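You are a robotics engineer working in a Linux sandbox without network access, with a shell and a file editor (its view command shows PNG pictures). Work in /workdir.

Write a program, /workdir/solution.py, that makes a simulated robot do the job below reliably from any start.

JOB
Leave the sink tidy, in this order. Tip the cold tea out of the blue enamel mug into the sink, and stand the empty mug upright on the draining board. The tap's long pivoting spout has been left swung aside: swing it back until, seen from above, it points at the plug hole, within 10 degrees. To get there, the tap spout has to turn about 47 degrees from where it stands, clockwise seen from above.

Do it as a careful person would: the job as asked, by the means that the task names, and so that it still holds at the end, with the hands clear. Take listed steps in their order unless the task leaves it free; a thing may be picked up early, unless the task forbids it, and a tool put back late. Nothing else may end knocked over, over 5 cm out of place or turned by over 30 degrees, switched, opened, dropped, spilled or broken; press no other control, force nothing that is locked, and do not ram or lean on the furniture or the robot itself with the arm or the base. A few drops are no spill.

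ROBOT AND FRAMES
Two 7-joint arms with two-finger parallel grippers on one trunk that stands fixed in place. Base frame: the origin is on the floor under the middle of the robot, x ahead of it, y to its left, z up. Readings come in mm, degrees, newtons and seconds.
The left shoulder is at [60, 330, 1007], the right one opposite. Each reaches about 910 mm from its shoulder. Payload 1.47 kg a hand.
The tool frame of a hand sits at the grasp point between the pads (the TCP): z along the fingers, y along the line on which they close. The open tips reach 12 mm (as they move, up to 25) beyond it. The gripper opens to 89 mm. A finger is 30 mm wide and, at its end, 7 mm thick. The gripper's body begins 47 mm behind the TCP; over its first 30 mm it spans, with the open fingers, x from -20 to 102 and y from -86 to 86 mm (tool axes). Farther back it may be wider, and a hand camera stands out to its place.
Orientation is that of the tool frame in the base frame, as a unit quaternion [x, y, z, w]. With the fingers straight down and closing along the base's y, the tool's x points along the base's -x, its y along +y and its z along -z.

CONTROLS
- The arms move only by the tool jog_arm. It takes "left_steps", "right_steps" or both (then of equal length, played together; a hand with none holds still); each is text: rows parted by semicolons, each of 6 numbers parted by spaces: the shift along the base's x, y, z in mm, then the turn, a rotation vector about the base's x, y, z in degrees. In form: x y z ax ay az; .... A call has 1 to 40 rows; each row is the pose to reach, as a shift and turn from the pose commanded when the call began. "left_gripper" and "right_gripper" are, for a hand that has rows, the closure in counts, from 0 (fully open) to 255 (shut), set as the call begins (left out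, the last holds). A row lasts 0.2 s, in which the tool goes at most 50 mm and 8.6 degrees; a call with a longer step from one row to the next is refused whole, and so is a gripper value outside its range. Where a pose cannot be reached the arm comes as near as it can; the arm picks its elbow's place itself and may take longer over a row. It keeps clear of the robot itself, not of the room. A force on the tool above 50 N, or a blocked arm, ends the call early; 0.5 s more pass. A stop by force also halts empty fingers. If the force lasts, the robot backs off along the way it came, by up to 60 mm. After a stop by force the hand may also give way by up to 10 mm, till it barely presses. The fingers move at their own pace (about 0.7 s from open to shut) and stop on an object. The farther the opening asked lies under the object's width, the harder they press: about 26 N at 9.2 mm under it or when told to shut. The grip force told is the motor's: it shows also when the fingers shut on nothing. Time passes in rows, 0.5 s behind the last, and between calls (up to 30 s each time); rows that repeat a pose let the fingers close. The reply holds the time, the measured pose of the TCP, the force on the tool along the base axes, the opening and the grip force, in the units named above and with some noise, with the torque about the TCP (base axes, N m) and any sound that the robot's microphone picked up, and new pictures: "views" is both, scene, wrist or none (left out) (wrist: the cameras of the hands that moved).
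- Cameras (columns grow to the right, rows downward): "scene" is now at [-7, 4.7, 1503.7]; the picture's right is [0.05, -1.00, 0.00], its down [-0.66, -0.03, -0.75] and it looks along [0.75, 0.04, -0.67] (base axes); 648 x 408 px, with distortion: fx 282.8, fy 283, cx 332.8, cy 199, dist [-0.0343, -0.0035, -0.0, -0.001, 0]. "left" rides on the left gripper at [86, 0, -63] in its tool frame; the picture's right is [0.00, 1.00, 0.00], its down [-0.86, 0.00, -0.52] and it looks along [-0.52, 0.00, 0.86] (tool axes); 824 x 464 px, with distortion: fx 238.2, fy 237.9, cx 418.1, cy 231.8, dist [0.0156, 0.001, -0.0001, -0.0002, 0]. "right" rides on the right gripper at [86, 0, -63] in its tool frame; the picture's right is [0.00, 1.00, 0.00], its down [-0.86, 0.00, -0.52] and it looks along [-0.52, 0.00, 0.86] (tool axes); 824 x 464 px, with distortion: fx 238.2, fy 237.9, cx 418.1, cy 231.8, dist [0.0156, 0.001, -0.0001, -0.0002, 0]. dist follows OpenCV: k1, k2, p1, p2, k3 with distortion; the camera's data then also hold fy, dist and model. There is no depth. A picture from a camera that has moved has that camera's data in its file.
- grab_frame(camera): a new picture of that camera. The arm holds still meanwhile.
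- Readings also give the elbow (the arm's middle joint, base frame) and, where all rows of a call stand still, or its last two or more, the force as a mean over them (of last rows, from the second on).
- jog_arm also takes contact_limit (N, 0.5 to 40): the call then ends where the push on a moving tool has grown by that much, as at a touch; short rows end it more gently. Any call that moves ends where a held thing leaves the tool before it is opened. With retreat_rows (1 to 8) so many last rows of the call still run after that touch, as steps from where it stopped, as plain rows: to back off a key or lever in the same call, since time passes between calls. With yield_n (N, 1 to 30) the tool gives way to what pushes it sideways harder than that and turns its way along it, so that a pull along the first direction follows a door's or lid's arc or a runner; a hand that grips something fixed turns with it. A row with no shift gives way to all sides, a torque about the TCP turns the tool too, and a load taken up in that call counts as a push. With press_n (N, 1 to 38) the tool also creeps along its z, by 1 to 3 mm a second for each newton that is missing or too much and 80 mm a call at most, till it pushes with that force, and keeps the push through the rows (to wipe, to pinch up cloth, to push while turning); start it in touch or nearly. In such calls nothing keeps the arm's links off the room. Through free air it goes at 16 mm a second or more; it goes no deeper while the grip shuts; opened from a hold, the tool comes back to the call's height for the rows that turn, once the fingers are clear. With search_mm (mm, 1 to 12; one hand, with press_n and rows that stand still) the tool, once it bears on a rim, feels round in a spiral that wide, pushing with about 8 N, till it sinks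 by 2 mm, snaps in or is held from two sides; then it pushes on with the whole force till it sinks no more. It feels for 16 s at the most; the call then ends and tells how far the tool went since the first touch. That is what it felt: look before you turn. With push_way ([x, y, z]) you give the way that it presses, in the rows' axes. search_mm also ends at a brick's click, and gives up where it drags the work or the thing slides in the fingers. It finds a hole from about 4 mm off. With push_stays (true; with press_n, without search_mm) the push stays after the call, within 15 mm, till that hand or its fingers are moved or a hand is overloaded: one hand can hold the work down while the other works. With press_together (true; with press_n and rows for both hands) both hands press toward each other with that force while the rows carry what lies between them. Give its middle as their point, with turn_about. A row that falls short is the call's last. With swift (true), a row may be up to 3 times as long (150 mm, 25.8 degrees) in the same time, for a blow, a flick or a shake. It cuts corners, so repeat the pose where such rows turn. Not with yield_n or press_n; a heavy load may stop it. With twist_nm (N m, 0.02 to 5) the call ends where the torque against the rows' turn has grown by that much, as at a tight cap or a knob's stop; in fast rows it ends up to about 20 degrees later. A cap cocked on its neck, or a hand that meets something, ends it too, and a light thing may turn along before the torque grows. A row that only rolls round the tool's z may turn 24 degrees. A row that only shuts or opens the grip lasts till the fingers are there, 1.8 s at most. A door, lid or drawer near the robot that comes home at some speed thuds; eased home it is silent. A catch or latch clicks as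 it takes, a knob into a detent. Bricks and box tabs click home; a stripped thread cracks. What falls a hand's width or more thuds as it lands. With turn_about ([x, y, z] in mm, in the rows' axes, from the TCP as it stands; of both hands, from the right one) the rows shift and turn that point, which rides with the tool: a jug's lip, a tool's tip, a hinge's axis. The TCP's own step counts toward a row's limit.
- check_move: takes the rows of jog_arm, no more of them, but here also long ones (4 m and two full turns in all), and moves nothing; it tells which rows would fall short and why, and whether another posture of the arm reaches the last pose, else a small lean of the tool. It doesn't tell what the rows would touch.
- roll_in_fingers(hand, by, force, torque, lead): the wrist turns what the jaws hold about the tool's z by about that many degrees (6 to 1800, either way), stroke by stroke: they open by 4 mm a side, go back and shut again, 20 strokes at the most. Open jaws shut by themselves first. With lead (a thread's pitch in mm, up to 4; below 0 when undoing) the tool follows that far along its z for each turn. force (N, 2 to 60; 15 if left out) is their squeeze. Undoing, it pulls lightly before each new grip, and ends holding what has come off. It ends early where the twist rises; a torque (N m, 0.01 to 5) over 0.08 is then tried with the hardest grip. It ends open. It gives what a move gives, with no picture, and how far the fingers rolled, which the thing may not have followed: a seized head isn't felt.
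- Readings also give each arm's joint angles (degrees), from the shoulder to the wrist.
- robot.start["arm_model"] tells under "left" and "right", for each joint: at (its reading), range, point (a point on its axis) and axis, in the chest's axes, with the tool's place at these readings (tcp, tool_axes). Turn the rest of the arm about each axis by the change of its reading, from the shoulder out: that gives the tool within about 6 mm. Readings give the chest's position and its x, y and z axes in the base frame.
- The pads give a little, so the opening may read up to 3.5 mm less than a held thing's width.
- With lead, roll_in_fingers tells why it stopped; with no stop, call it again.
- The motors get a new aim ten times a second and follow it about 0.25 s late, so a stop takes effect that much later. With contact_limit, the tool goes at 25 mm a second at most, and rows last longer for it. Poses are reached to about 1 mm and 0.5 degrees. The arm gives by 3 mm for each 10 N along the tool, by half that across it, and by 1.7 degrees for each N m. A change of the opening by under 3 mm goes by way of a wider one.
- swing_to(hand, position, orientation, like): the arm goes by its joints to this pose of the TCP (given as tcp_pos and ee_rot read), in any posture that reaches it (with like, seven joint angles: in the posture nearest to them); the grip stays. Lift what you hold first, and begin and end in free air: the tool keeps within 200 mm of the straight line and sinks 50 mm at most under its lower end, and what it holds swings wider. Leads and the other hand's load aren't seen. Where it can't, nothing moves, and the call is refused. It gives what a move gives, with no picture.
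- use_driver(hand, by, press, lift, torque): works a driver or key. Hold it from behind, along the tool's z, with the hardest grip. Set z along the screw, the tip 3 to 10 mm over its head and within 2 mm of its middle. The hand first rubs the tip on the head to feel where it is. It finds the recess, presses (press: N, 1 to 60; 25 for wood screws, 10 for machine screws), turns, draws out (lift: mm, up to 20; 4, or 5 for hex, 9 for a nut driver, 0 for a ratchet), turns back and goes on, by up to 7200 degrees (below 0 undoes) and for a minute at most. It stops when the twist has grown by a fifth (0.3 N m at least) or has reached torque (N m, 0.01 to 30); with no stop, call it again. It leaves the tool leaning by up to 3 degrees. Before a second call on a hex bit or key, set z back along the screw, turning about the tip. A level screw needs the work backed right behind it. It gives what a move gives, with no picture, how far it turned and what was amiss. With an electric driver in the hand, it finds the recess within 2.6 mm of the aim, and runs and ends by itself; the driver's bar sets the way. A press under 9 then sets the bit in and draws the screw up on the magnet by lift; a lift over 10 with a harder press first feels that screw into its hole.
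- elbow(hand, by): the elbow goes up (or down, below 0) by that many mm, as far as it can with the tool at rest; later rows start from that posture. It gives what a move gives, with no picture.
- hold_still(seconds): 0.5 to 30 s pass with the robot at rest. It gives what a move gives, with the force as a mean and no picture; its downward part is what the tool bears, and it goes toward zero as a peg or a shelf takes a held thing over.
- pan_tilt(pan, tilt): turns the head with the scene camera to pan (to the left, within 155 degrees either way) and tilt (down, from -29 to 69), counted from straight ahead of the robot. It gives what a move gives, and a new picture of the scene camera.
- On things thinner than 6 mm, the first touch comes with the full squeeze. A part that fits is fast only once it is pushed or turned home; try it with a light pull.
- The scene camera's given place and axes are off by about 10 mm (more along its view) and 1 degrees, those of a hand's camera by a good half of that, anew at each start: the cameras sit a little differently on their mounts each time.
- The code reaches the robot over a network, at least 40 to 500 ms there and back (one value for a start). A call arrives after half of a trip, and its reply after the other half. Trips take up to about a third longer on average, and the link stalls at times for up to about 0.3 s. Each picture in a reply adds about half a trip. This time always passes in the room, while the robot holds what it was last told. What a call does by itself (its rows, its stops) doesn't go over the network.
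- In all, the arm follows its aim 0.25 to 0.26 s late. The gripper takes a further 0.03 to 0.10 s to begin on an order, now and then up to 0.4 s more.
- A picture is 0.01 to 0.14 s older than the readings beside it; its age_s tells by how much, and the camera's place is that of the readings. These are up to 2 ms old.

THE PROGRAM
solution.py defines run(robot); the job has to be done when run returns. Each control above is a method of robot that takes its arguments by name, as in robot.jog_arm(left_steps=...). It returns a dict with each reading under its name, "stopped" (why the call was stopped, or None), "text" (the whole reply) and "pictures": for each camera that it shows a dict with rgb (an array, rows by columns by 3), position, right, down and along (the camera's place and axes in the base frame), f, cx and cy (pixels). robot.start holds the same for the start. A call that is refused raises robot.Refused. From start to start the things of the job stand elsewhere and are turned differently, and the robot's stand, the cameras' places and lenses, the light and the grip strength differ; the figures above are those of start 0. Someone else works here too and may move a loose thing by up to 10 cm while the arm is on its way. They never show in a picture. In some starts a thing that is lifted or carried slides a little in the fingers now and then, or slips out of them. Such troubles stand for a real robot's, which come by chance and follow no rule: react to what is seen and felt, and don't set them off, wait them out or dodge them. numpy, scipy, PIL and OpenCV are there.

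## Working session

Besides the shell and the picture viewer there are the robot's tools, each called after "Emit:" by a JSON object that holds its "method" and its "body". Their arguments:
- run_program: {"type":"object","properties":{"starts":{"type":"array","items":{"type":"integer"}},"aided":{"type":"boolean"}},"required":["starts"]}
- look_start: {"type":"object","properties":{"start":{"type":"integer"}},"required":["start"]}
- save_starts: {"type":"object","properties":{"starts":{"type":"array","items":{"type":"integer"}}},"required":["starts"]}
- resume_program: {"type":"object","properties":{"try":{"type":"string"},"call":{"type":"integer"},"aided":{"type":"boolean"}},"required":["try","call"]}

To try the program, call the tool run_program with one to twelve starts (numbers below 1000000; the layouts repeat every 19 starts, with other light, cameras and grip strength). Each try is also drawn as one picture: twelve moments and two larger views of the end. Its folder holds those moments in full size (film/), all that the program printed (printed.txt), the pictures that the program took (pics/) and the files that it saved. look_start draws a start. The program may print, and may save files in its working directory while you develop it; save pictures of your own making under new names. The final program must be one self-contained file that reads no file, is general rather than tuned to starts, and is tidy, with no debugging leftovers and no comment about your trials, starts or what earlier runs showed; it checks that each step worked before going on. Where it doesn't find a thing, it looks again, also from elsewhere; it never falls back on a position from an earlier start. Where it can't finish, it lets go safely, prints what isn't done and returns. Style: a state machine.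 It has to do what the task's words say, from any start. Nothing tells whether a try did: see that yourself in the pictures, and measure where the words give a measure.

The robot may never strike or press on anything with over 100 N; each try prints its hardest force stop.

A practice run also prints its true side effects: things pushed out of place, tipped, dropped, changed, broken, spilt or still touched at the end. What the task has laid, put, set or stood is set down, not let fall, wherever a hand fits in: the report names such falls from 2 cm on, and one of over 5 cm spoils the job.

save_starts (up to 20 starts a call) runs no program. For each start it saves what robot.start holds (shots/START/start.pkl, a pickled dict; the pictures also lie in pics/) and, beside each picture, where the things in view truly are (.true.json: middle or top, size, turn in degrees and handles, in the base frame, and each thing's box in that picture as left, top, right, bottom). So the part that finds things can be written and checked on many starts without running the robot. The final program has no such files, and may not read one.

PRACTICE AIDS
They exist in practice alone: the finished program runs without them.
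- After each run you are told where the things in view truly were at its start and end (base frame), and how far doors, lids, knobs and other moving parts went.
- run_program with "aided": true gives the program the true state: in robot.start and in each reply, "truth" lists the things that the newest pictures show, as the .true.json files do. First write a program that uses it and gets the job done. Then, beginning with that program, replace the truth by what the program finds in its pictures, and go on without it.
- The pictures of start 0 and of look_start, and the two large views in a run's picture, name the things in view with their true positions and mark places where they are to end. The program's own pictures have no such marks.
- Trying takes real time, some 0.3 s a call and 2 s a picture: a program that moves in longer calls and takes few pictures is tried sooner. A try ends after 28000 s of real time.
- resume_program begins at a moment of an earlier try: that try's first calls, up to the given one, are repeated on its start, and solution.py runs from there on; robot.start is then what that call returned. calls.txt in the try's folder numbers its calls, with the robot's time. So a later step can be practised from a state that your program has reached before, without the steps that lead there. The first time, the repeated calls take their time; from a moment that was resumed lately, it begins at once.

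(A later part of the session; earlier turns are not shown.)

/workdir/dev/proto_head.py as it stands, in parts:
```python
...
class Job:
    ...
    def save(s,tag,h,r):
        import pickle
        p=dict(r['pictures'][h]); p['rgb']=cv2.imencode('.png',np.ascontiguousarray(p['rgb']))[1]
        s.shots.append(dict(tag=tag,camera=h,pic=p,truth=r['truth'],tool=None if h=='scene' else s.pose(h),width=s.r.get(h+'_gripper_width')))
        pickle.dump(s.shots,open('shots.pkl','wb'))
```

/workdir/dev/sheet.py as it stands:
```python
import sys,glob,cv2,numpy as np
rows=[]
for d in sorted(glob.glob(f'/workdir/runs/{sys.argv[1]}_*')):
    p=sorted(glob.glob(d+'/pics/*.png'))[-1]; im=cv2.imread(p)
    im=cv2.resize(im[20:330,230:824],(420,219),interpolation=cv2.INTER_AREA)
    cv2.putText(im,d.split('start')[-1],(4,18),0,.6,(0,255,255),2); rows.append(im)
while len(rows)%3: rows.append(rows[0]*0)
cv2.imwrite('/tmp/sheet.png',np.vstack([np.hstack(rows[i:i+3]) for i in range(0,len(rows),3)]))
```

View /tmp/s7161.png

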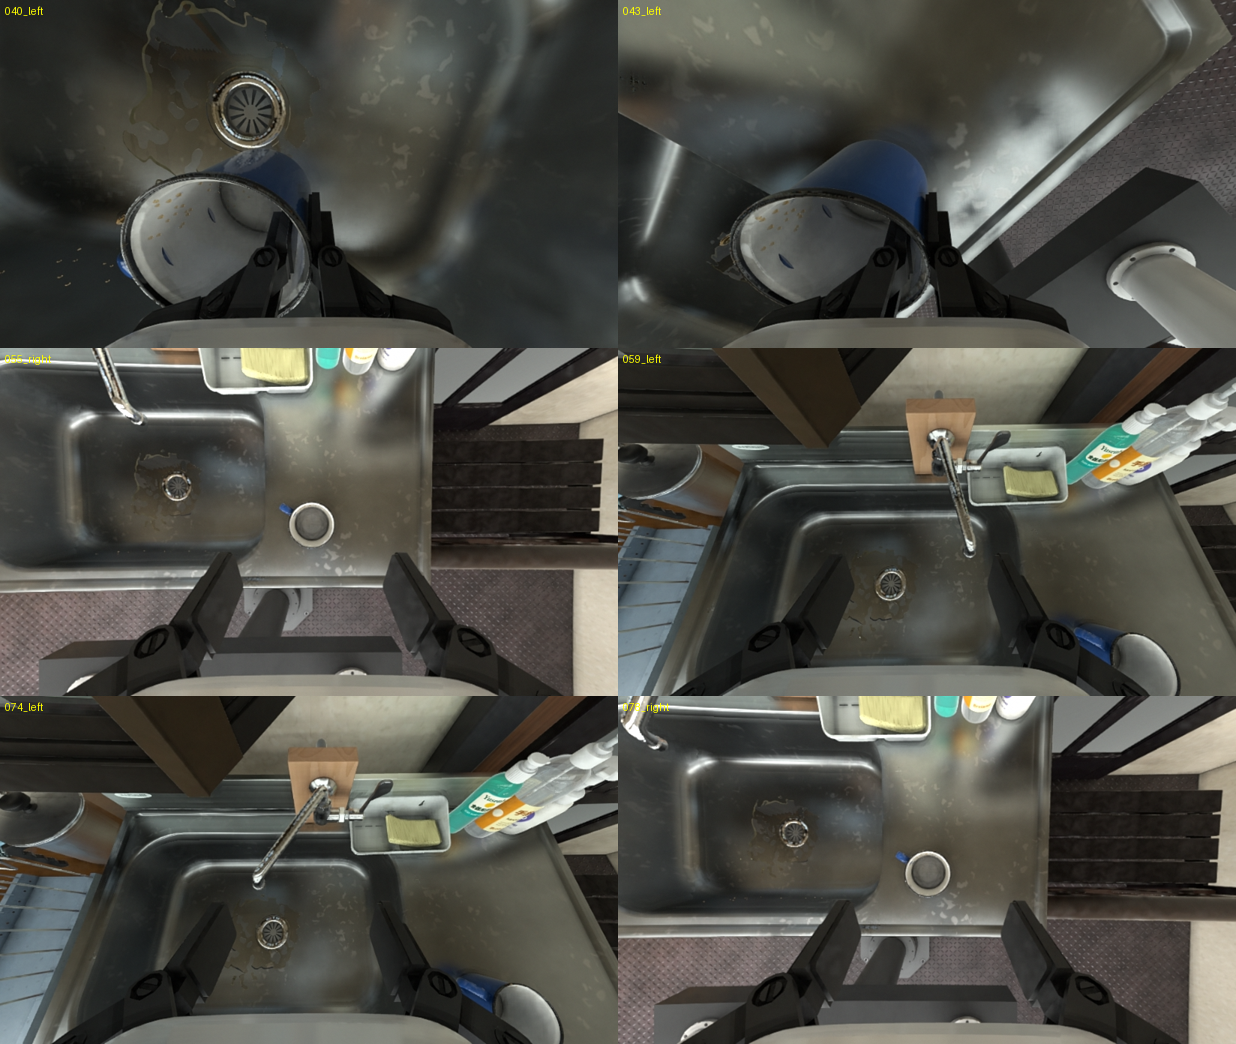

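```bash
cd /workdir; f=$(ls shots/*/pics/*scene*.true.json | head -1); echo $f; cat $f; echo; sed -n 1,140p dev/p1_geom.py
```

```text
shots/0/pics/000_scene.true.json
{"time_s": 0.0, "things": [{"name": "enamel mug", "centre": [737.0, 24.0, 680.0], "size": [118.0, 86.0, 80.0], "yaw": -168.0, "tilt": 0, "foot_top_z": [640.0, 720.0], "handles": [[682.0, 12.0, 691.0]], "box": [329, 215, 352, 244]}, {"name": "steel sink", "centre": [647.0, 25.0, 762.0], "size": [1050.0, 582.0, 270.0], "yaw": -90.0, "tilt": 0, "foot_top_z": [627.0, 897.0], "box": [147, 155, 536, 323]}, {"name": "draining board", "top": [575.0, -305.0, 794.0], "size": [310.0, 350.0], "yaw": -90.0}, {"name": "tap spout", "centre": [745.0, 42.0, 961.0], "handles": [[721.0, 37.0, 966.0]], "moves": "turns", "axis": [0.0, 0.0, 1.0], "pivot": [828.0, 61.0, 908.0], "now": 40.0, "shut_open": [0.0, 40.0], "box": [331, 155, 345, 198]}]}
"""Tidy the sink: empty the mug, stand it on the draining board, swing the spout back.

Lengths are in mm and angles in degrees unless a name says otherwise. A pose is a
4 x 4 matrix in the base frame; most functions also take stacks of poses.
"""
import collections
import contextlib
import enum
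import itertools

import cv2
import numpy as np
from scipy.spatial.transform import Rotation

# ------------------------------------------------------------------------ dimensions
# The sink unit. Its frame lies on the floor under the plug hole, x toward the wall.
BASIN_Z, BOARD_Z, EDGE_Z = 640.0, 794.0, 800.0
BASIN_MIDDLE, BASIN_HALF, BASIN_CORNER = np.array([10.0, 0.0]), np.array([216.0, 304.0]), 110.0
FRONT_X = -265.0
BOARD_MIDDLE, BOARD_HALF = np.array([-45.0, -504.0]), np.array([175.0, 155.0])
SURFACES = ((BASIN_Z, (-175, -275), (195, 275)), (BOARD_Z, (-245, -680), (160, -305)))    # height and corners
PLUG_RADIUS = 43.0
PIVOT = np.array([208.0, -138.0])
TAP_BLOCK = np.array([[265.0, -195.5, 804.0], [295.0, -81.0, 971.0]])
SPOUT_LENGTH, SPOUT_RADIUS, SPOUT_Z, SPOUT_SLOPE, OUTLET_Z = 165.0, 7.5, 972.0, -0.09, 932.0
FIXTURES = np.array([
    TAP_BLOCK,
    [[285, -700, 790], [900, 352, 903]],      # splash back
    [[188, -160, 885], [260, -116, 980]],     # tap body
    [[190, -255, 885], [235, -138, 975]],     # tap lever
    [[163, -426, 790], [300, -207, 864]],     # sponge tray
    [[205, -655, 790], [320, -425, 1040]],    # bottles
    [[168, -20, 990], [900, 2000, 2200]],     # bay window
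    [[260, -90, 990], [900, 0, 2200]],        # its slanting side
    [[-245, 370, 700], [900, 1500, 945]],     # dish rack and pot
], float)

# The mug. Its frame lies in the middle of its foot, z toward the rim, x toward the handle.
MUG_HEIGHT, RIM_RADIUS, WALL_RADIUS = 80.0, 43.0, 40.5
HANDLE_LINE = np.array([[40, 0, 64], [52, 0, 70], [63, 0, 69], [71, 0, 61], [73, 0, 50],
                        [69, 0, 38], [59, 0, 28], [48, 0, 23], [40, 0, 22]], float)

# Edges of an open finger that its hand's camera sees, in the tool frame.
FINGER_EDGES = np.array([[[15.2, 52.9, -26], [15.2, 52, 8.1]], [[15.2, 51, 11.1], [15.2, 46.8, 11.1]],
                         [[11.2, 44.8, 11.6], [-12.1, 44.8, 11.6]], [[-15.1, 44.8, 7.6], [-15.1, 44.8, -24]]])

# Balls (x, y, z, radius) that fill the hand, in the tool frame.
HAND_BALLS = np.array(
    [[0, s * y, z, r] for s in (-1, 1)
     for y, z, r in ((28, 10, 15), (36, -18, 17), (56, -46, 16), (27, -70, 27), (22, -100, 33), (12, -130, 38))]
    + [[0, 0, -165, 50], [0, 0, -205, 42], [0, 0, -247, 43], [-42, 0, -98, 25], [86, 0, -63, 26], [58, 0, -100, 12]],
    float)


# ------------------------------------------------------------------------ poses
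def turn(axis, degrees):
    """Pose that turns about the axis 'x', 'y' or 'z'."""
    pose = np.eye(4)
    pose[:3, :3] = Rotation.from_euler(axis, degrees, degrees=True).as_matrix()
    return pose


def shift(x, y, z):
    pose = np.eye(4)
    pose[:3, 3] = x, y, z
    return pose


def raised(pose, height):
    return shift(0, 0, height) @ pose


def moved_to(pose, point):
    return shift(*(point - pose[:3, 3])) @ pose


def apply(pose, points):
    return np.asarray(points, float) @ np.swapaxes(pose[..., :3, :3], -1, -2) + pose[..., None, :3, 3]


def wrap(degrees):
    return (degrees + 180.0) % 360.0 - 180.0


def bearing(vector):
    return np.degrees(np.arctan2(vector[1], vector[0]))


def lean(pose):
    """Angle between the z axis of the pose and the vertical."""
    return np.degrees(np.arccos(np.clip(pose[2, 2], -1, 1)))


def hand_pose(point, heading, tilt):
    """Fingers tilted from straight down toward the heading, with the camera on the upper side."""
    return shift(*point) @ turn('z', heading) @ turn('y', -tilt) @ turn('x', 180)


def difference(start, end):
    """Shift and rotation vector (radians) from one pose to another, in base axes."""
    relative = end[..., :3, :3] @ np.swapaxes(start[..., :3, :3], -1, -2)
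    return end[..., :3, 3] - start[..., :3, 3], Rotation.from_matrix(relative).as_rotvec()


def between(start, end, part):
    move, rotvec = difference(start, end)
    pose = start.copy()
    pose[..., :3, 3] += part * move
    pose[..., :3, :3] = Rotation.from_rotvec(part * rotvec).as_matrix() @ start[..., :3, :3]
    return pose


def eased(path, speed, spin):
    """Poses along the path, one for each row of 0.2 s, with a soft start and stop."""
    times = [0.0]
    for start, end in zip(path, path[1:]):
        move, rotvec = difference(start, end)
        times.append(times[-1] + max(np.linalg.norm(move) / speed, np.degrees(np.linalg.norm(rotvec)) / spin, 1e-3))
    rows = np.arange(1, int(times[-1] / 0.2) + 4)
    strides = np.minimum(np.minimum(rows, rows[::-1]), 3)
    places = np.interp(np.cumsum(strides) / strides.sum() * times[-1], times, np.arange(len(path)))
    legs = np.minimum(places.astype(int), len(path) - 2)
    return [between(path[leg], path[leg + 1], place - leg) for leg, place in zip(legs, places)]


def ring(radius, z, count=24):
    angles = np.linspace(0, 2 * np.pi, count, endpoint=False)
    return np.c_[radius * np.cos(angles), radius * np.sin(angles), np.full(count, z)]


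def front_arc(radius, z):
    """The third of a ring that lies toward x."""
    return np.roll(ring(radius, z), 4, 0)[:9]


def grid(*choices):
    return list(itertools.product(*choices))


# ------------------------------------------------------------------------ the room and the arms
```

```bash
cd /workdir; cat dev/p3_plan.py
```

```text
# ------------------------------------------------------------------------ planning
PINCH_RADIUS = 36.0
FIRM_TILT = 30.0                  # a pinch that slants more is only good for a short, low move
HOVER, NEAR, LIFT = 100.0, 55.0, 25.0
FREE_Z = 1090.0                   # a hand this high may swing freely
POUR_TILT = 115.0
AMPLE, FAIR, SCANT = 30.0, 18.0, 4.0      # margins: more is no better; good enough; the least that will do

Plan = collections.namedtuple('Plan', 'side path margin joints')


def ranked(side, paths, costs, margins, joints):
    """The paths that will do, as (worth, plan), the best trade of margin against cost first."""
    options = [(min(margin, AMPLE) - cost, Plan(side, list(path), margin, end))
               for path, cost, margin, end in zip(paths, costs, margins, joints) if margin >= SCANT]
    return sorted(options, key=lambda option: -option[0])


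def best_of(options):
    return max(options, key=lambda option: option[0])[1] if options else None


def facing(tool):
    """Bearing of the hand's camera side."""
    return bearing(np.cross(tool[:3, 1], [0, 0, -1]))


def slant(load):
    """Angle between the fingers and the axis of the held mug."""
    return 180 - lean(load)


def pinch_depth(load):
    """How far under the held mug's rim the grasp point lies."""
    return MUG_HEIGHT - np.linalg.inv(load)[2, 3]


def displacement(before, after):
    """The farthest that any part of the mug has moved between two poses."""
    return np.linalg.norm(apply(after, MUG_OUTLINE) - apply(before, MUG_OUTLINE), axis=1).max()


def unrolled(mug, last):
    """The mug's pose, turned about its own axis till it is most like the last one."""
    return mug @ turn('z', bearing(last[:3, 0] @ mug[:3, :3]))


def pinch(azimuth, sense, tilt):
    """Tool pose in the mug's frame with one finger inside the rim and one outside."""
    depth = np.interp(tilt, (FIRM_TILT, 60), (20, 4))
    return turn('z', azimuth) @ hand_pose((PINCH_RADIUS, 0, MUG_HEIGHT - depth), 90 * sense, tilt)


def clasp(direction, flip, tilt):
    """Tool pose in the mug's frame with a finger on either side of its body, stopping short of the handle."""
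    short = np.interp(abs(direction), (65, 85), (5, 12))
    middle = 0, 0, MUG_HEIGHT / 2 + 0.6 * (90 - tilt)
    return hand_pose(middle, direction, tilt) @ shift(0, 0, -short) @ turn('z', flip)


def is_clasp(load):
    return np.hypot(*np.linalg.inv(load)[:2, 3]) < PINCH_RADIUS / 2


def standing(load, point, heading):
    """Tool pose at which the held mug stands upright at the point, the hand facing the heading."""
    tool = np.linalg.inv(load)
    return shift(*point) @ turn('z', heading - facing(tool)) @ tool


def best_delivery(arm, joints, sink, load, paths, costs):
    """The best of these paths, given that the mug is then set down and the hand drawn back from it."""
    margins, ends = arm.rate(joints, paths, sink, load)
    down = raised(np.array(paths)[:, -1], -LIFT)
    leaving = arm.rate(ends, np.stack([down, down @ shift(0, 0, -HOVER)], 1), sink)[0]
    return best_of(ranked(arm.side, paths, costs, np.minimum(margins, leaving), ends))


def plan_carry(arm, joints, sink, load, to_board):
    """Path that stands the held mug on the draining board, or else in the open part of the basin."""
    here = arm.forward(joints[None])[0][0]
    if to_board:
        offsets = grid((0, -35, -70), (0, 35, 70))
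        spots = [(np.r_[BOARD_MIDDLE + offset, BOARD_Z], 0.12 * np.hypot(*offset)) for offset in offsets]
        veers, floor = (-30, -15, 0, 15, 30), EDGE_Z
    else:
        spots = [(np.r_[x, y, BASIN_Z], 0) for x, y in grid((-70, 0, 60), (-120, 110))]
        veers, floor = range(-180, 180, 30), BASIN_Z if sink.inside_basin(here[:3, 3]) > 0 else EDGE_Z
    paths, costs = [], []
    for (spot, cost), veer, height, front in grid(spots, veers, (35, 70), (0, 70)):
        point = sink.point(*spot)
        stand = standing(load, point, bearing(point - arm.shoulder) + veer)
        start = raised(here, max(floor + height - apply(here @ load, MUG_OUTLINE)[:, 2].min(), 0))
        end = raised(stand, floor + height - point[2])
        middle = shift(*(-front * sink.pose[:3, 0])) @ between(start, end, 0.5)
        paths.append([start, middle, end, raised(stand, LIFT)])
        costs.append(cost + 0.02 * (abs(veer) + height + front))
    return best_delivery(arm, joints, sink, load, paths, costs)


def plan_pour(arm, joints, sink, load):
    """Path that brings the held mug over the open basin and tips it there, away from the fingers.

    Its second pose is the last at which the mug is upright.
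    """
    here, tool = arm.forward(joints[None])[0][0], np.linalg.inv(load)
    away = bearing(-tool[:3, 3])
    ahead = np.sign(wrap(facing(tool) - away))
    paths, costs = [], []
    for skew, spot, height, veer, swivel in grid(
            (0, 30, 60), ((-70, -20), (-70, 80), (0, 60)), (790, 830, 870), (-30, 0, 30), (0, 35, 70, 105)):
        lip = turn('z', away + ahead * skew) @ shift(RIM_RADIUS, 0, MUG_HEIGHT)
        point = sink.point(*spot, height)
        upright = moved_to(standing(load, point, bearing(point - arm.shoulder) + veer) @ load @ lip, point)
        hold = np.linalg.inv(lip) @ tool
        tipping = [upright @ turn('z', -ahead * swivel * part) @ turn('y', POUR_TILT * part) @ hold
                   for part in np.linspace(0, 1, 9)]
        paths.append([raised(between(here, tipping[0], 0.5), 10)] + tipping)
        costs.append(0.06 * (height - 790) + 0.03 * (abs(veer) + swivel + skew))
    return best_of(ranked(arm.side, paths, costs, *arm.rate(joints, paths, sink, load)))


def plan_turning(arm, joints, sink, load):
    """Path that brings the clasped, lying mug into the open basin, with its mouth toward the robot."""
    here = arm.forward(joints[None])[0][0]
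    mug, paths, costs = here @ load, [], []
    middle = apply(mug, [[0, 0, MUG_HEIGHT / 2]])[0]
    floor = BASIN_Z if sink.inside_basin(middle) > 0 else EDGE_Z + 10
    for (x, y), veer, long_way in grid(((90, 0), (70, -90), (70, 90), (20, -120), (20, 120)), (-25, 0, 25), (0, 1)):
        angle = wrap(sink.yaw + bearing((-200 - x, -y)) + veer - bearing(mug[:3, 2]))
        angle -= long_way * 360 * np.sign(angle)
        spots = [sink.point(x, y, floor + RIM_RADIUS + LIFT), sink.point(x, y, BASIN_Z + RIM_RADIUS + LIFT)]
        way = [middle + part * (spots[0] - middle) for part in np.linspace(0, 1, 7)] + spots[1:]
        parts = np.r_[np.linspace(0, 1, 7), 1]
        paths.append([shift(*point) @ turn('z', part * angle) @ shift(*-middle) @ here
                      for point, part in zip(way, parts)])
        costs.append(0.1 * (90 - x) + 0.1 * abs(veer) + 0.01 * abs(angle))
    return best_delivery(arm, joints, sink, load, paths, costs)


def pinches(arm, mug):
    """Tool poses that pinch the mug's rim from above, with their costs."""
    for azimuth, sense, tilt in grid(range(45, 316, 15), (1, -1), range(0, 61, 10)):
        grasp = mug @ pinch(azimuth, sense, tilt)
        veer = abs(wrap(facing(grasp) - bearing(grasp[:3, 3] - arm.shoulder)))
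        if lean(grasp) > 117 and (veer <= 110 or lean(mug) > 30):
            yield grasp, 0.04 * veer + 0.12 * abs(tilt - 20) + 0.1 * max(0, abs(azimuth - 180) - 110)


def clasps(arm, mug):
    """Tool poses that clasp the lying mug from above, with the handle beyond the finger tips, and their costs."""
    for direction, flip, tilt in grid(range(-85, 86, 10), (0, 180), range(60, 121, 10)):
        grasp = mug @ clasp(direction, flip, tilt)
        if lean(grasp) > 140:
            veer = abs(wrap(facing(grasp) - bearing(grasp[:3, 3] - arm.shoulder)))
            yield grasp, 0.02 * veer + 0.2 * (180 - lean(grasp)) + 0.4 * max(0, abs(direction) - 55)


def ways_in(arm, joints, sink, grasps):
    """Ranked paths to the grasps, each ending with its hover and its grasp pose."""
    paths, costs = [], []
    for grasp, cost in grasps:
        if (sink.distance(apply(grasp, HAND_BALLS[:, :3])) - HAND_BALLS[:, 3]).min() < SCANT:
            continue
        hover = grasp @ shift(0, 0, -HOVER)
        x, y, z = sink.local(hover[:3, 3])
        for spot in ((x, y), (-90, np.clip(y, -80, 200)), (-90, np.clip(y, 40, 200))):
            entry = moved_to(hover, sink.point(*spot, max(z + 30, 930)))
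            paths.append([entry, moved_to(entry, sink.point(*spot, max(z, 850))), hover, grasp])
            costs.append(cost)
    return ranked(arm.side, paths, costs, *arm.rate(joints, paths, sink)) if paths else []


def alike(plan, other):
    return plan.side == other.side and np.linalg.norm(difference(plan.path[-1], other.path[-1])[1]) < 0.3


def to_the_board(arm, joints, sink, load, full):
    """Margin of the journey to the draining board, by way of pouring if the mug is full."""
    margin = np.inf
    if full:
        pour = plan_pour(arm, joints, sink, load)
        if pour is None:
            return 0
        margin, joints = pour.margin, arm.rate(pour.joints, [pour.path[:0:-1]], sink)[1][0]
    carry = plan_carry(arm, joints, sink, load, True)
    return min(margin, carry.margin) if carry else 0


def plan_grasp(arms, joints, sink, mug, full):
    """Path to the grasp from which the rest of the mug's journey has the best margin.

    Where no firm pinch serves, one is taken by which the mug can be stood in the open basin.
    A fallen mug whose rim is out of reach is clasped, to be turned round.
    """
    def direct(arm, lifted, load):
        return to_the_board(arm, lifted, sink, load, full)

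    def restanding(arm, lifted, load):
        plan = plan_carry(arm, lifted, sink, load, False)
        return plan.margin if plan else 0

    def turning(arm, lifted, load):
        plan = plan_turning(arm, lifted, sink, load)
        return plan.margin if plan else 0

    ways = (pinches, direct), (pinches, restanding), (clasps, turning)
    for grasps, journey in ways[:2] if lean(mug) < 30 else ways[1:]:
        options = [option for side, arm in arms.items()
                   for option in ways_in(arm, joints[side], sink, grasps(arm, mug))]
        weighed = []
        for _, plan in sorted(options, key=lambda option: -option[0]):
            arm, grasp = arms[plan.side], plan.path[-1]
            load = np.linalg.inv(grasp) @ mug
            if (journey is direct and slant(load) > FIRM_TILT + 1) or any(alike(plan, other) for _, other in weighed):
                continue
            lifted = arm.rate(plan.joints, [[raised(grasp, LIFT)]], sink)[1][0]
            weighed.append((min(plan.margin, journey(arm, lifted, load)), plan))
            if weighed[-1][0] >= FAIR or len(weighed) == 6:
                break
        if weighed and max(margin for margin, _ in weighed) >= SCANT:
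            return best_of(weighed)
    return None


def plan_swing(arms, joints, sink):
    """Path that comes down astride the spout and takes it round till it points at the plug hole."""
    directions = sink.spout_bearing + np.linspace(0, wrap(sink.plug_bearing() - sink.spout_bearing), 9)
    paths, costs = [], []
    for tilt, radius in grid((25, 35, 45), (110, 125)):
        arc = [raised(hand_pose(sink.spout_point(direction, radius), direction + 180, tilt), 6)
               for direction in directions]
        paths.append([raised(arc[0], 80)] + arc + [raised(arc[-1], 70)])
        costs.append(0.1 * abs(tilt - 35) + 0.1 * (125 - radius))
    return best_of([option for side, arm in arms.items()
                    for option in ranked(side, paths, costs, *arm.rate(joints[side], paths, sink, with_spout=False))])


def plan_retreat(arm, joints, sink):
    """The freest path on which the empty hand rises into the open air over the sink's front."""
    here = arm.forward(joints[None])[0][0]
    x, y, z = sink.local(here[:3, 3])
    paths, costs = [], []
    for spot, part in grid(((x, y), (-90, y), (-90, np.clip(y, -80, 200))), (0, 0.5, 1)):
        top = sink.point(-140, spot[1], FREE_Z)
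        steps = [moved_to(here, sink.point(*spot, max(z, height))) for height in (850, 960)]
        paths.append(steps + [between(moved_to(here, top), hand_pose(top, bearing(top - arm.shoulder), 30), part)])
        costs.append(3 * part + 0.02 * np.hypot(spot[0] - x, spot[1] - y))
    return paths[np.argmax(np.minimum(arm.rate(joints, paths, sink)[0], AMPLE) - costs)]
```

Emit:
{"method": "run_program", "body": {"starts": [155,156,157,158,159,160,161,162,163,164,165,166]}}

```text
start 155: the program ran to its end; ended at 123 s after 54 calls; force stops 0; side effects: none; picture: runs/034_start155/film.png
truly, at the start (base frame, mm): enamel mug middle [553.0, 11.0, 680.0], turned 69.0 degrees; steel sink middle [597.0, 25.0, 762.0], turned -90.0 degrees; draining board top [525.0, -305.0, 794.0], turned -90.0 degrees; tap spout middle [695.0, 42.0, 961.0], turned to 40.0 degrees (shut 0.0, open 40.0)
truly, at the end (base frame, mm): enamel mug middle [531.0, -296.0, 834.0], turned 27.0 degrees; steel sink middle [597.0, 25.0, 762.0], turned -90.0 degrees; draining board top [525.0, -305.0, 794.0], turned -90.0 degrees; tap spout middle [708.0, 109.0, 961.0], turned to -6.8 degrees (shut 0.0, open 40.0)
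truly, parts that move: tap spout turns from 0 (shut) to 40 (open) degrees: 40 at the start, -6.8 to 40 on the way, -6.8 at the end; tap lever turns from 0 (shut) to 80 (open) degrees: -0 at the start, -0 to -0 on the way, -0 at the end; sink drawer slides from 0 (shut) to 330 (open) mm: 0 at the start, 0 to 0 on the way, 0 at the end; centre sink door turns from 0 (shut) to 100 (open) degrees: 0 at the start, 0 to 0 on the way, 0 at the end; hand gel pump slides from 0 (shut) to 12 (open) mm: -0 at the start, -0 to -0 on the way, -0 at the end; foam soap pump slides from 0 (shut) to 14 (open) mm: -0 at the start, -0 to -0 on the way, -0 at the end
The sink is tidy.

start 156: the program ran to its end; ended at 127 s after 55 calls; force stops 0; side effects: none; picture: runs/034_start156/film.png
truly, at the start (base frame, mm): enamel mug middle [480.0, 143.0, 680.0], turned 175.0 degrees; steel sink middle [597.0, -25.0, 762.0], turned -90.0 degrees; draining board top [525.0, -355.0, 794.0], turned -90.0 degrees; tap spout middle [695.0, -8.0, 961.0], turned to 40.0 degrees (shut 0.0, open 40.0)
truly, at the end (base frame, mm): enamel mug middle [476.0, -277.0, 834.0], turned 142.0 degrees; steel sink middle [597.0, -25.0, 762.0], turned -90.0 degrees; draining board top [525.0, -355.0, 794.0], turned -90.0 degrees; tap spout middle [706.0, 57.0, 961.0], turned to -5.2 degrees (shut 0.0, open 40.0); hand gel pump middle [814.0, -379.0, 1019.0], slid to -0.0 (shut 0.0, open 12.0)
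truly, parts that move: tap spout turns from 0 (shut) to 40 (open) degrees: 40 at the start, -5.2 to 40 on the way, -5.2 at the end; hand gel pump slides from 0 (shut) to 12 (open) mm: -0 at the start, -0 to -0 on the way, -0 at the end; tap lever turns from 0 (shut) to 80 (open) degrees: -0 at the start, -0 to -0 on the way, -0 at the end; stickered sink door turns from 0 (shut) to 88 (open) degrees: 0 at the start, 0 to 0 on the way, 0 at the end; sink drawer slides from 0 (shut) to 330 (open) mm: 0 at the start, 0 to 0 on the way, 0 at the end; foam soap pump slides from 0 (shut) to 14 (open) mm: -0 at the start, -0 to -0 on the way, -0 at the end
The sink is tidy.

start 157: the program ran to its end; ended at 125 s after 55 calls; force stops 0; side effects: none; picture: runs/034_start157/film.png
truly, at the start (base frame, mm): enamel mug middle [597.0, -73.0, 680.0], turned -59.0 degrees; steel sink middle [647.0, -25.0, 762.0], turned -90.0 degrees; draining board top [575.0, -355.0, 794.0], turned -90.0 degrees; tap spout middle [745.0, -8.0, 961.0], turned to 40.0 degrees (shut 0.0, open 40.0)
truly, at the end (base frame, mm): enamel mug middle [574.0, -375.0, 834.0], turned -85.0 degrees; steel sink middle [647.0, -25.0, 762.0], turned -90.0 degrees; draining board top [575.0, -355.0, 794.0], turned -90.0 degrees; tap spout middle [755.0, 54.0, 961.0], turned to -3.6 degrees (shut 0.0, open 40.0)
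truly, parts that move: tap spout turns from 0 (shut) to 40 (open) degrees: 40 at the start, -3.6 to 40 on the way, -3.6 at the end; tap lever turns from 0 (shut) to 80 (open) degrees: -0 at the start, -0 to -0 on the way, -0 at the end; sink drawer slides from 0 (shut) to 330 (open) mm: 0 at the start, 0 to 0 on the way, 0 at the end; centre sink door turns from 0 (shut) to 100 (open) degrees: 0 at the start, 0 to 0 on the way, 0 at the end; hand gel pump slides from 0 (shut) to 12 (open) mm: -0 at the start, -0 to -0 on the way, -0 at the end; foam soap pump slides from 0 (shut) to 14 (open) mm: -0 at the start, -0 to -0 on the way, -0 at the end
The sink is tidy.

start 158: the program ran to its end; ended at 127 s after 55 calls; force stops 0; side effects: none; picture: runs/034_start158/film.png
truly, at the start (base frame, mm): enamel mug middle [657.0, -30.0, 680.0], turned -32.0 degrees; steel sink middle [647.0, -25.0, 762.0], turned -90.0 degrees; draining board top [575.0, -355.0, 794.0], turned -90.0 degrees; tap spout middle [745.0, -8.0, 961.0], turned to 40.0 degrees (shut 0.0, open 40.0)
truly, at the end (base frame, mm): enamel mug middle [579.0, -381.0, 834.0], turned -77.0 degrees; steel sink middle [647.0, -25.0, 762.0], turned -90.0 degrees; draining board top [575.0, -355.0, 794.0], turned -90.0 degrees; tap spout middle [755.0, 55.0, 961.0], turned to -4.0 degrees (shut 0.0, open 40.0)
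truly, parts that move: tap spout turns from 0 (shut) to 40 (open) degrees: 40 at the start, -4 to 40.2 on the way, -4 at the end; tap lever turns from 0 (shut) to 80 (open) degrees: -0 at the start, -0 to -0 on the way, -0 at the end; sink drawer slides from 0 (shut) to 330 (open) mm: 0 at the start, 0 to 0 on the way, 0 at the end; centre sink door turns from 0 (shut) to 100 (open) degrees: 0 at the start, 0 to 0 on the way, 0 at the end; hand gel pump slides from 0 (shut) to 12 (open) mm: -0 at the start, -0 to -0 on the way, -0 at the end; foam soap pump slides from 0 (shut) to 14 (open) mm: -0 at the start, -0 to -0 on the way, -0 at the end
The sink is tidy.

start 159: the program ran to its end; ended at 136 s after 54 calls; force stops 0; side effects: none; picture: runs/034_start159/film.png
truly, at the start (base frame, mm): enamel mug middle [760.0, 299.0, 680.0], turned 69.0 degrees; steel sink middle [697.0, 25.0, 762.0], turned -90.0 degrees; draining board top [625.0, -305.0, 794.0], turned -90.0 degrees; tap spout middle [795.0, 42.0, 961.0], turned to 40.0 degrees (shut 0.0, open 40.0)
truly, at the end (base frame, mm): enamel mug middle [576.0, -242.0, 834.0], turned -8.0 degrees; steel sink middle [697.0, 25.0, 762.0], turned -90.0 degrees; draining board top [625.0, -305.0, 794.0], turned -90.0 degrees; tap spout middle [808.0, 108.0, 961.0], turned to -6.7 degrees (shut 0.0, open 40.0)
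truly, parts that move: tap spout turns from 0 (shut) to 40 (open) degrees: 40 at the start, -6.7 to 40 on the way, -6.7 at the end; tap lever turns from 0 (shut) to 80 (open) degrees: -0 at the start, -0 to -0 on the way, -0 at the end; sink drawer slides from 0 (shut) to 330 (open) mm: 0 at the start, 0 to 0 on the way, 0 at the end; hand gel pump slides from 0 (shut) to 12 (open) mm: -0 at the start, -0 to -0 on the way, -0 at the end; foam soap pump slides from 0 (shut) to 14 (open) mm: -0 at the start, -0 to -0 on the way, -0 at the end
The sink is tidy.

start 160: the program ran to its end; ended at 122 s after 54 calls; force stops 0; side effects: none; picture: runs/034_start160/film.png
truly, at the start (base frame, mm): enamel mug middle [717.0, 37.0, 680.0], turned -85.0 degrees; steel sink middle [697.0, -25.0, 762.0], turned -90.0 degrees; draining board top [625.0, -355.0, 794.0], turned -90.0 degrees; tap spout middle [795.0, -8.0, 961.0], turned to 40.0 degrees (shut 0.0, open 40.0)
truly, at the end (base frame, mm): enamel mug middle [613.0, -370.0, 834.0], turned -118.0 degrees; steel sink middle [697.0, -25.0, 762.0], turned -90.0 degrees; draining board top [625.0, -355.0, 794.0], turned -90.0 degrees; tap spout middle [805.0, 55.0, 961.0], turned to -4.1 degrees (shut 0.0, open 40.0)
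truly, parts that move: tap spout turns from 0 (shut) to 40 (open) degrees: 40 at the start, -4.1 to 40 on the way, -4.1 at the end; tap lever turns from 0 (shut) to 80 (open) degrees: -0 at the start, -0 to -0 on the way, -0 at the end; sink drawer slides from 0 (shut) to 330 (open) mm: 0 at the start, 0 to 0 on the way, 0 at the end; hand gel pump slides from 0 (shut) to 12 (open) mm: -0 at the start, -0 to -0 on the way, -0 at the end; foam soap pump slides from 0 (shut) to 14 (open) mm: -0 at the start, -0 to -0 on the way, -0 at the end
The sink is tidy.

start 161: the program ran to its end; ended at 123 s after 54 calls; force stops 0; side effects: none; picture: runs/034_start161/film.png
truly, at the start (base frame, mm): enamel mug middle [629.0, 51.0, 680.0], turned 14.0 degrees; steel sink middle [647.0, 25.0, 762.0], turned -90.0 degrees; draining board top [575.0, -305.0, 794.0], turned -90.0 degrees; tap spout middle [745.0, 42.0, 961.0], turned to 40.0 degrees (shut 0.0, open 40.0)
truly, at the end (base frame, mm): enamel mug middle [588.0, -241.0, 834.0], turned -18.0 degrees; steel sink middle [647.0, 25.0, 762.0], turned -90.0 degrees; draining board top [575.0, -305.0, 794.0], turned -90.0 degrees; tap spout middle [757.0, 108.0, 961.0], turned to -6.0 degrees (shut 0.0, open 40.0)
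truly, parts that move: tap spout turns from 0 (shut) to 40 (open) degrees: 40 at the start, -6 to 40 on the way, -6 at the end; tap lever turns from 0 (shut) to 80 (open) degrees: -0 at the start, -0 to -0 on the way, -0 at the end; sink drawer slides from 0 (shut) to 330 (open) mm: 0 at the start, 0 to 0 on the way, 0 at the end; centre sink door turns from 0 (shut) to 100 (open) degrees: 0 at the start, 0 to 0 on the way, 0 at the end; hand gel pump slides from 0 (shut) to 12 (open) mm: -0 at the start, -0 to -0 on the way, -0 at the end; foam soap pump slides from 0 (shut) to 14 (open) mm: -0 at the start, -0 to -0 on the way, -0 at the end
The sink is tidy.

start 162: the program ran to its end; ended at 147 s after 57 calls; force stops 0; side effects: none; picture: runs/034_start162/film.png
truly, at the start (base frame, mm): enamel mug middle [539.0, 13.0, 680.0], turned -165.0 degrees; steel sink middle [697.0, 25.0, 762.0], turned -90.0 degrees; draining board top [625.0, -305.0, 794.0], turned -90.0 degrees; tap spout middle [795.0, 42.0, 961.0], turned to 40.0 degrees (shut 0.0, open 40.0)
truly, at the end (base frame, mm): enamel mug middle [548.0, -259.0, 834.0], turned -129.0 degrees; steel sink middle [697.0, 25.0, 762.0], turned -90.0 degrees; draining board top [625.0, -305.0, 794.0], turned -90.0 degrees; tap spout middle [805.0, 104.0, 961.0], turned to -3.5 degrees (shut 0.0, open 40.0)
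truly, parts that move: tap spout turns from 0 (shut) to 40 (open) degrees: 40 at the start, -3.5 to 41.2 on the way, -3.5 at the end; tap lever turns from 0 (shut) to 80 (open) degrees: -0 at the start, -0 to -0 on the way, -0 at the end; sink drawer slides from 0 (shut) to 330 (open) mm: 0 at the start, 0 to 0 on the way, 0 at the end; centre sink door turns from 0 (shut) to 100 (open) degrees: 0 at the start, 0 to 0 on the way, 0 at the end; hand gel pump slides from 0 (shut) to 12 (open) mm: -0 at the start, -0 to -0 on the way, -0 at the end; foam soap pump slides from 0 (shut) to 14 (open) mm: -0 at the start, -0 to -0 on the way, -0 at the end
The sink is tidy.

start 163: the program ran to its end; ended at 135 s after 56 calls; force stops 0; side effects: none; picture: runs/034_start163/film.png
truly, at the start (base frame, mm): enamel mug middle [763.0, 194.0, 680.0], turned 72.0 degrees; steel sink middle [647.0, 75.0, 762.0], turned -90.0 degrees; draining board top [575.0, -255.0, 794.0], turned -90.0 degrees; tap spout middle [745.0, 92.0, 961.0], turned to 40.0 degrees (shut 0.0, open 40.0)
truly, at the end (base frame, mm): enamel mug middle [581.0, -204.0, 834.0], turned 77.0 degrees; steel sink middle [647.0, 75.0, 762.0], turned -90.0 degrees; draining board top [575.0, -255.0, 794.0], turned -90.0 degrees; tap spout middle [756.0, 156.0, 961.0], turned to -4.5 degrees (shut 0.0, open 40.0)
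truly, parts that move: tap spout turns from 0 (shut) to 40 (open) degrees: 40 at the start, -4.5 to 40 on the way, -4.5 at the end; tap lever turns from 0 (shut) to 80 (open) degrees: -0 at the start, -0 to -0 on the way, -0 at the end; sink drawer slides from 0 (shut) to 330 (open) mm: 0 at the start, 0 to 0 on the way, 0 at the end; hand gel pump slides from 0 (shut) to 12 (open) mm: -0 at the start, -0 to -0 on the way, -0 at the end; foam soap pump slides from 0 (shut) to 14 (open) mm: -0 at the start, -0 to -0 on the way, -0 at the end
The sink is tidy.

start 164: the program ran to its end; ended at 140 s after 58 calls; force stops 0; side effects: none; picture: runs/034_start164/film.png
truly, at the start (base frame, mm): enamel mug middle [519.0, 118.0, 680.0], turned 164.0 degrees; steel sink middle [647.0, 75.0, 762.0], turned -90.0 degrees; draining board top [575.0, -255.0, 794.0], turned -90.0 degrees; tap spout middle [745.0, 92.0, 961.0], turned to 40.0 degrees (shut 0.0, open 40.0)
truly, at the end (base frame, mm): enamel mug middle [525.0, -249.0, 834.0], turned 162.0 degrees; steel sink middle [647.0, 75.0, 762.0], turned -90.0 degrees; draining board top [575.0, -255.0, 794.0], turned -90.0 degrees; tap spout middle [758.0, 159.0, 961.0], turned to -7.2 degrees (shut 0.0, open 40.0)
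truly, parts that move: tap spout turns from 0 (shut) to 40 (open) degrees: 40 at the start, -7.2 to 40 on the way, -7.2 at the end; tap lever turns from 0 (shut) to 80 (open) degrees: -0 at the start, -0 to -0 on the way, -0 at the end; sink drawer slides from 0 (shut) to 330 (open) mm: 0 at the start, 0 to 0 on the way, 0 at the end; centre sink door turns from 0 (shut) to 100 (open) degrees: 0 at the start, 0 to 0 on the way, 0 at the end; hand gel pump slides from 0 (shut) to 12 (open) mm: -0 at the start, -0 to -0 on the way, -0 at the end; foam soap pump slides from 0 (shut) to 14 (open) mm: -0 at the start, -0 to -0 on the way, -0 at the end
The sink is tidy.

start 165: the program ran to its end; ended at 152 s after 62 calls; force stops 0; side effects: none; picture: runs/034_start165/film.png
truly, at the start (base frame, mm): enamel mug middle [672.0, 6.0, 680.0], turned -21.0 degrees; steel sink middle [697.0, 75.0, 762.0], turned -90.0 degrees; draining board top [625.0, -255.0, 794.0], turned -90.0 degrees; tap spout middle [795.0, 92.0, 961.0], turned to 40.0 degrees (shut 0.0, open 40.0)
truly, at the end (base frame, mm): enamel mug middle [635.0, -237.0, 834.0], turned -54.0 degrees; steel sink middle [697.0, 75.0, 762.0], turned -90.0 degrees; draining board top [625.0, -255.0, 794.0], turned -90.0 degrees; tap spout middle [806.0, 157.0, 961.0], turned to -5.2 degrees (shut 0.0, open 40.0)
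truly, parts that move: tap spout turns from 0 (shut) to 40 (open) degrees: 40 at the start, -5.2 to 40 on the way, -5.2 at the end; tap lever turns from 0 (shut) to 80 (open) degrees: -0 at the start, -0 to -0 on the way, -0 at the end; sink drawer slides from 0 (shut) to 330 (open) mm: 0 at the start, 0 to 0 on the way, 0 at the end; centre sink door turns from 0 (shut) to 100 (open) degrees: 0 at the start, 0 to 0 on the way, 0 at the end; hand gel pump slides from 0 (shut) to 12 (open) mm: -0 at the start, -0 to -0 on the way, -0 at the end; foam soap pump slides from 0 (shut) to 14 (open) mm: -0 at the start, -0 to -0 on the way, -0 at the end
The mug is not as it was seen before.
The sink is tidy.

start 166: the program ran to its end; ended at 136 s after 55 calls; force stops 0; side effects: none; picture: runs/034_start166/film.png
truly, at the start (base frame, mm): enamel mug middle [781.0, 109.0, 680.0], turned -169.0 degrees; steel sink middle [697.0, 25.0, 762.0], turned -90.0 degrees; draining board top [625.0, -305.0, 794.0], turned -90.0 degrees; tap spout middle [795.0, 42.0, 961.0], turned to 40.0 degrees (shut 0.0, open 40.0)
truly, at the end (base frame, mm): enamel mug middle [546.0, -258.0, 834.0], turned 129.0 degrees; steel sink middle [697.0, 25.0, 762.0], turned -90.0 degrees; draining board top [625.0, -305.0, 794.0], turned -90.0 degrees; tap spout middle [806.0, 106.0, 961.0], turned to -4.9 degrees (shut 0.0, open 40.0)
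truly, parts that move: tap spout turns from 0 (shut) to 40 (open) degrees: 40 at the start, -4.9 to 40.1 on the way, -4.9 at the end; tap lever turns from 0 (shut) to 80 (open) degrees: -0 at the start, -0 to -0 on the way, -0 at the end; sink drawer slides from 0 (shut) to 330 (open) mm: 0 at the start, 0 to 0 on the way, 0 at the end; hand gel pump slides from 0 (shut) to 12 (open) mm: -0 at the start, -0 to -0 on the way, -0 at the end; foam soap pump slides from 0 (shut) to 14 (open) mm: -0 at the start, -0 to -0 on the way, -0 at the end
The sink is tidy.
```

```bash
cd /workdir/dev && export OMP_NUM_THREADS=1 && md5sum ../solution.py ../runs/034_start166/solution.py && python sheet.py 034; cd ../runs; for d in 032_* 033_* 034_*; do echo "$d: $(tr '\n' '|' < $d/printed.txt)"; done; ls 034_start165/pics/*.png 032_start146/pics/*.png | xargs -n1 basename | tr '\n' ' '
```

```text
c33f72eebeae3ef63415828fcc52fd10  ../solution.py
c33f72eebeae3ef63415828fcc52fd10  ../runs/034_start166/solution.py
032_start143: The sink is tidy.|
032_start144: The sink is tidy.|
032_start145: The sink is tidy.|
032_start146: The mug is not as it was seen before.|The sink is tidy.|
032_start147: The sink is tidy.|
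032_start148: The mug slid as it was lifted.|The sink is tidy.|
032_start149: The sink is tidy.|
032_start150: The sink is tidy.|
032_start151: The sink is tidy.|
032_start152: The sink is tidy.|
032_start153: The sink is tidy.|
032_start154: The sink is tidy.|
033_start10164: The sink is tidy.|
033_start11165: The sink is tidy.|
033_start1155: The sink is tidy.|
033_start12166: The sink is tidy.|
033_start2156: The sink is tidy.|
033_start3157: The sink is tidy.|
033_start4158: The sink is tidy.|
033_start5159: The sink is tidy.|
033_start6160: The mug needs a new grip.|The sink is tidy.|
033_start7161: STAND_ON_BOARD: the left arm fell short|The sink is tidy.|
033_start8162: The sink is tidy.|
033_start9163: The mug slid as it was lifted.|The sink is tidy.|
034_start155: The sink is tidy.|
034_start156: The sink is tidy.|
034_start157: The sink is tidy.|
034_start158: The sink is tidy.|
034_start159: The sink is tidy.|
034_start160: The sink is tidy.|
034_start161: The sink is tidy.|
034_start162: The sink is tidy.|
034_start163: The sink is tidy.|
034_start164: The sink is tidy.|
034_start165: The mug is not as it was seen before.|The sink is tidy.|
034_start166: The sink is tidy.|
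000_left.png 000_right.png 000_scene.png 002_right.png 004_right.png 007_left.png 009_left.png 010_scene.png 012_left.png 015_left.png 019_left.png 025_left.png 027_left.png 031_left.png 035_left.png 038_left.png 044_left.png 048_left.png 059_left.png 061_left.png 076_left.png 080_left.png 000_left.png 000_right.png 000_scene.png 002_right.png 004_right.png 007_left.png 009_left.png 010_scene.png 012_left.png 015_left.png 019_left.png 025_left.png 027_left.png 031_left.png 035_left.png 038_left.png 044_left.png 048_left.png 059_left.png 061_left.png 076_left.png 080_left.png 
```

View /tmp/sheet.png

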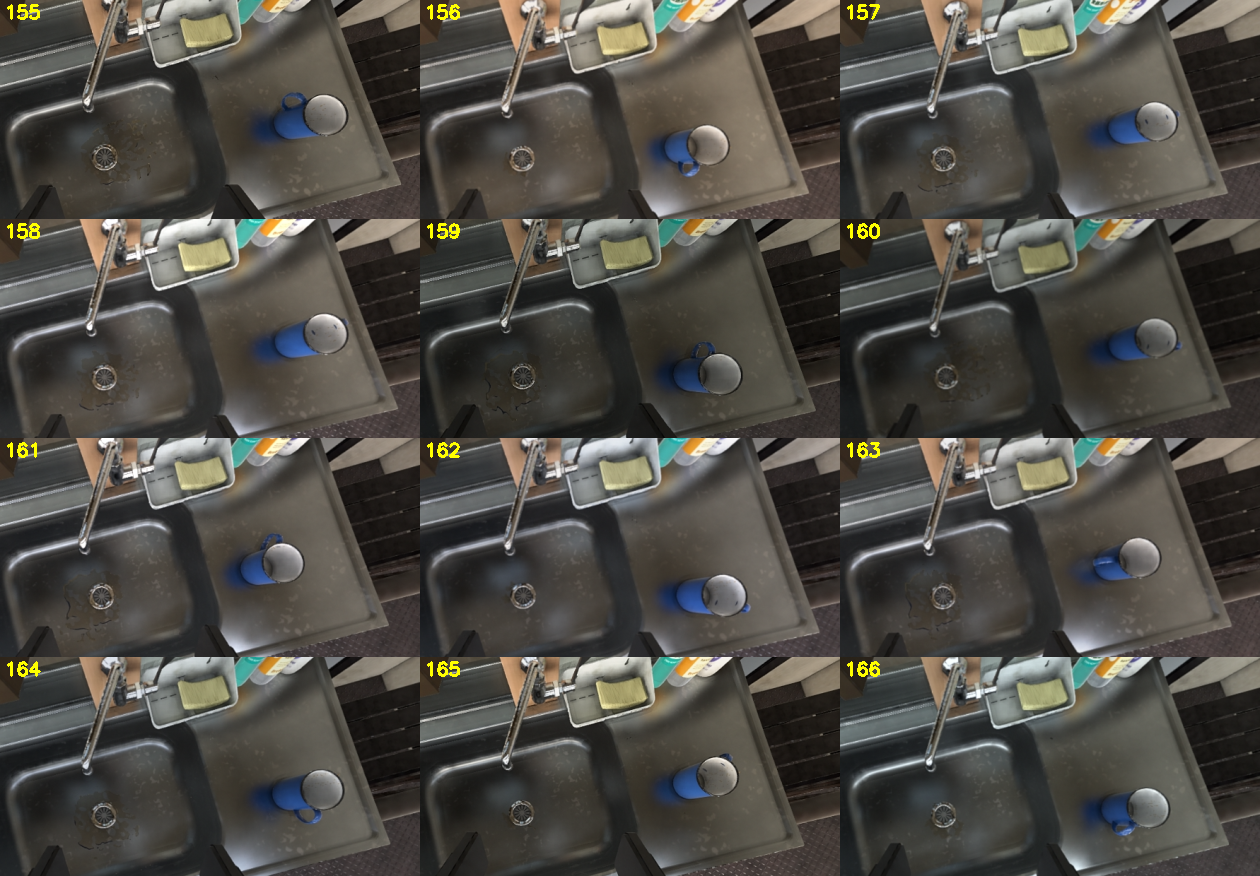

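```bash
cd /workdir/runs; export OMP_NUM_THREADS=1; python - <<'E'
from PIL import Image, ImageDraw
rows=['032_start146','034_start165']
fs=['015_left','019_left','025_left']
W,H=618,348
s=Image.new('RGB',(W*2,H*3))
for j,r in enumerate(rows):
  for i,f in enumerate(fs):
    im=Image.open(f'{r}/pics/{f}.png').convert('RGB').resize((W,H))
    ImageDraw.Draw(im).text((5,5),r+' '+f,fill=(255,255,0))
    s.paste(im,(j*W,i*H))
s.save('/tmp/replan.png')
E
sed -n 1,24p 034_start165/calls.txt; cat 034_start165/pics/015_left.json; echo; cat 034_start165/pics/019_left.json; echo; grep -nE "open\(|truth|imwrite|pickle|\.save|TODO|debug" ../solution.py
```

```text
1 0.8 s jog_arm
2 1.0 s grab_frame
3 4.2 s swing_to
4 4.3 s grab_frame
5 5.7 s jog_arm
6 5.8 s grab_frame
7 8.9 s swing_to
8 9.1 s grab_frame
9 10.8 s pan_tilt
10 15.0 s jog_arm
11 15.1 s grab_frame
12 18.0 s jog_arm
13 18.1 s grab_frame
14 21.6 s swing_to
15 28.3 s jog_arm
16 28.4 s grab_frame
17 33.9 s jog_arm
18 35.4 s swing_to
19 42.6 s jog_arm
20 42.8 s grab_frame
21 46.5 s jog_arm
22 46.6 s grab_frame
23 49.5 s jog_arm
24 53.7 s jog_arm
{"position": [627.7, 345.9, 1195.4], "right": [-0.1628, -0.9867, 0.0041], "down": [-0.9865, 0.1628, 0.0177], "along": [-0.0182, -0.0012, -0.9998], "f": 238.2, "cx": 418.1, "cy": 231.8, "fy": 237.9, "dist": [0.0156, 0.001, -0.0001, -0.0002, 0], "model": "radial", "age_s": 0.071}
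{"position": [673.0, 44.7, 883.1], "right": [-0.6127, -0.7903, -0.0017], "down": [-0.79, 0.6126, 0.024], "along": [-0.018, 0.0161, -0.9997], "f": 238.2, "cx": 418.1, "cy": 231.8, "fy": 237.9, "dist": [0.0156, 0.001, -0.0001, -0.0002, 0], "model": "radial", "age_s": 0.086}
```

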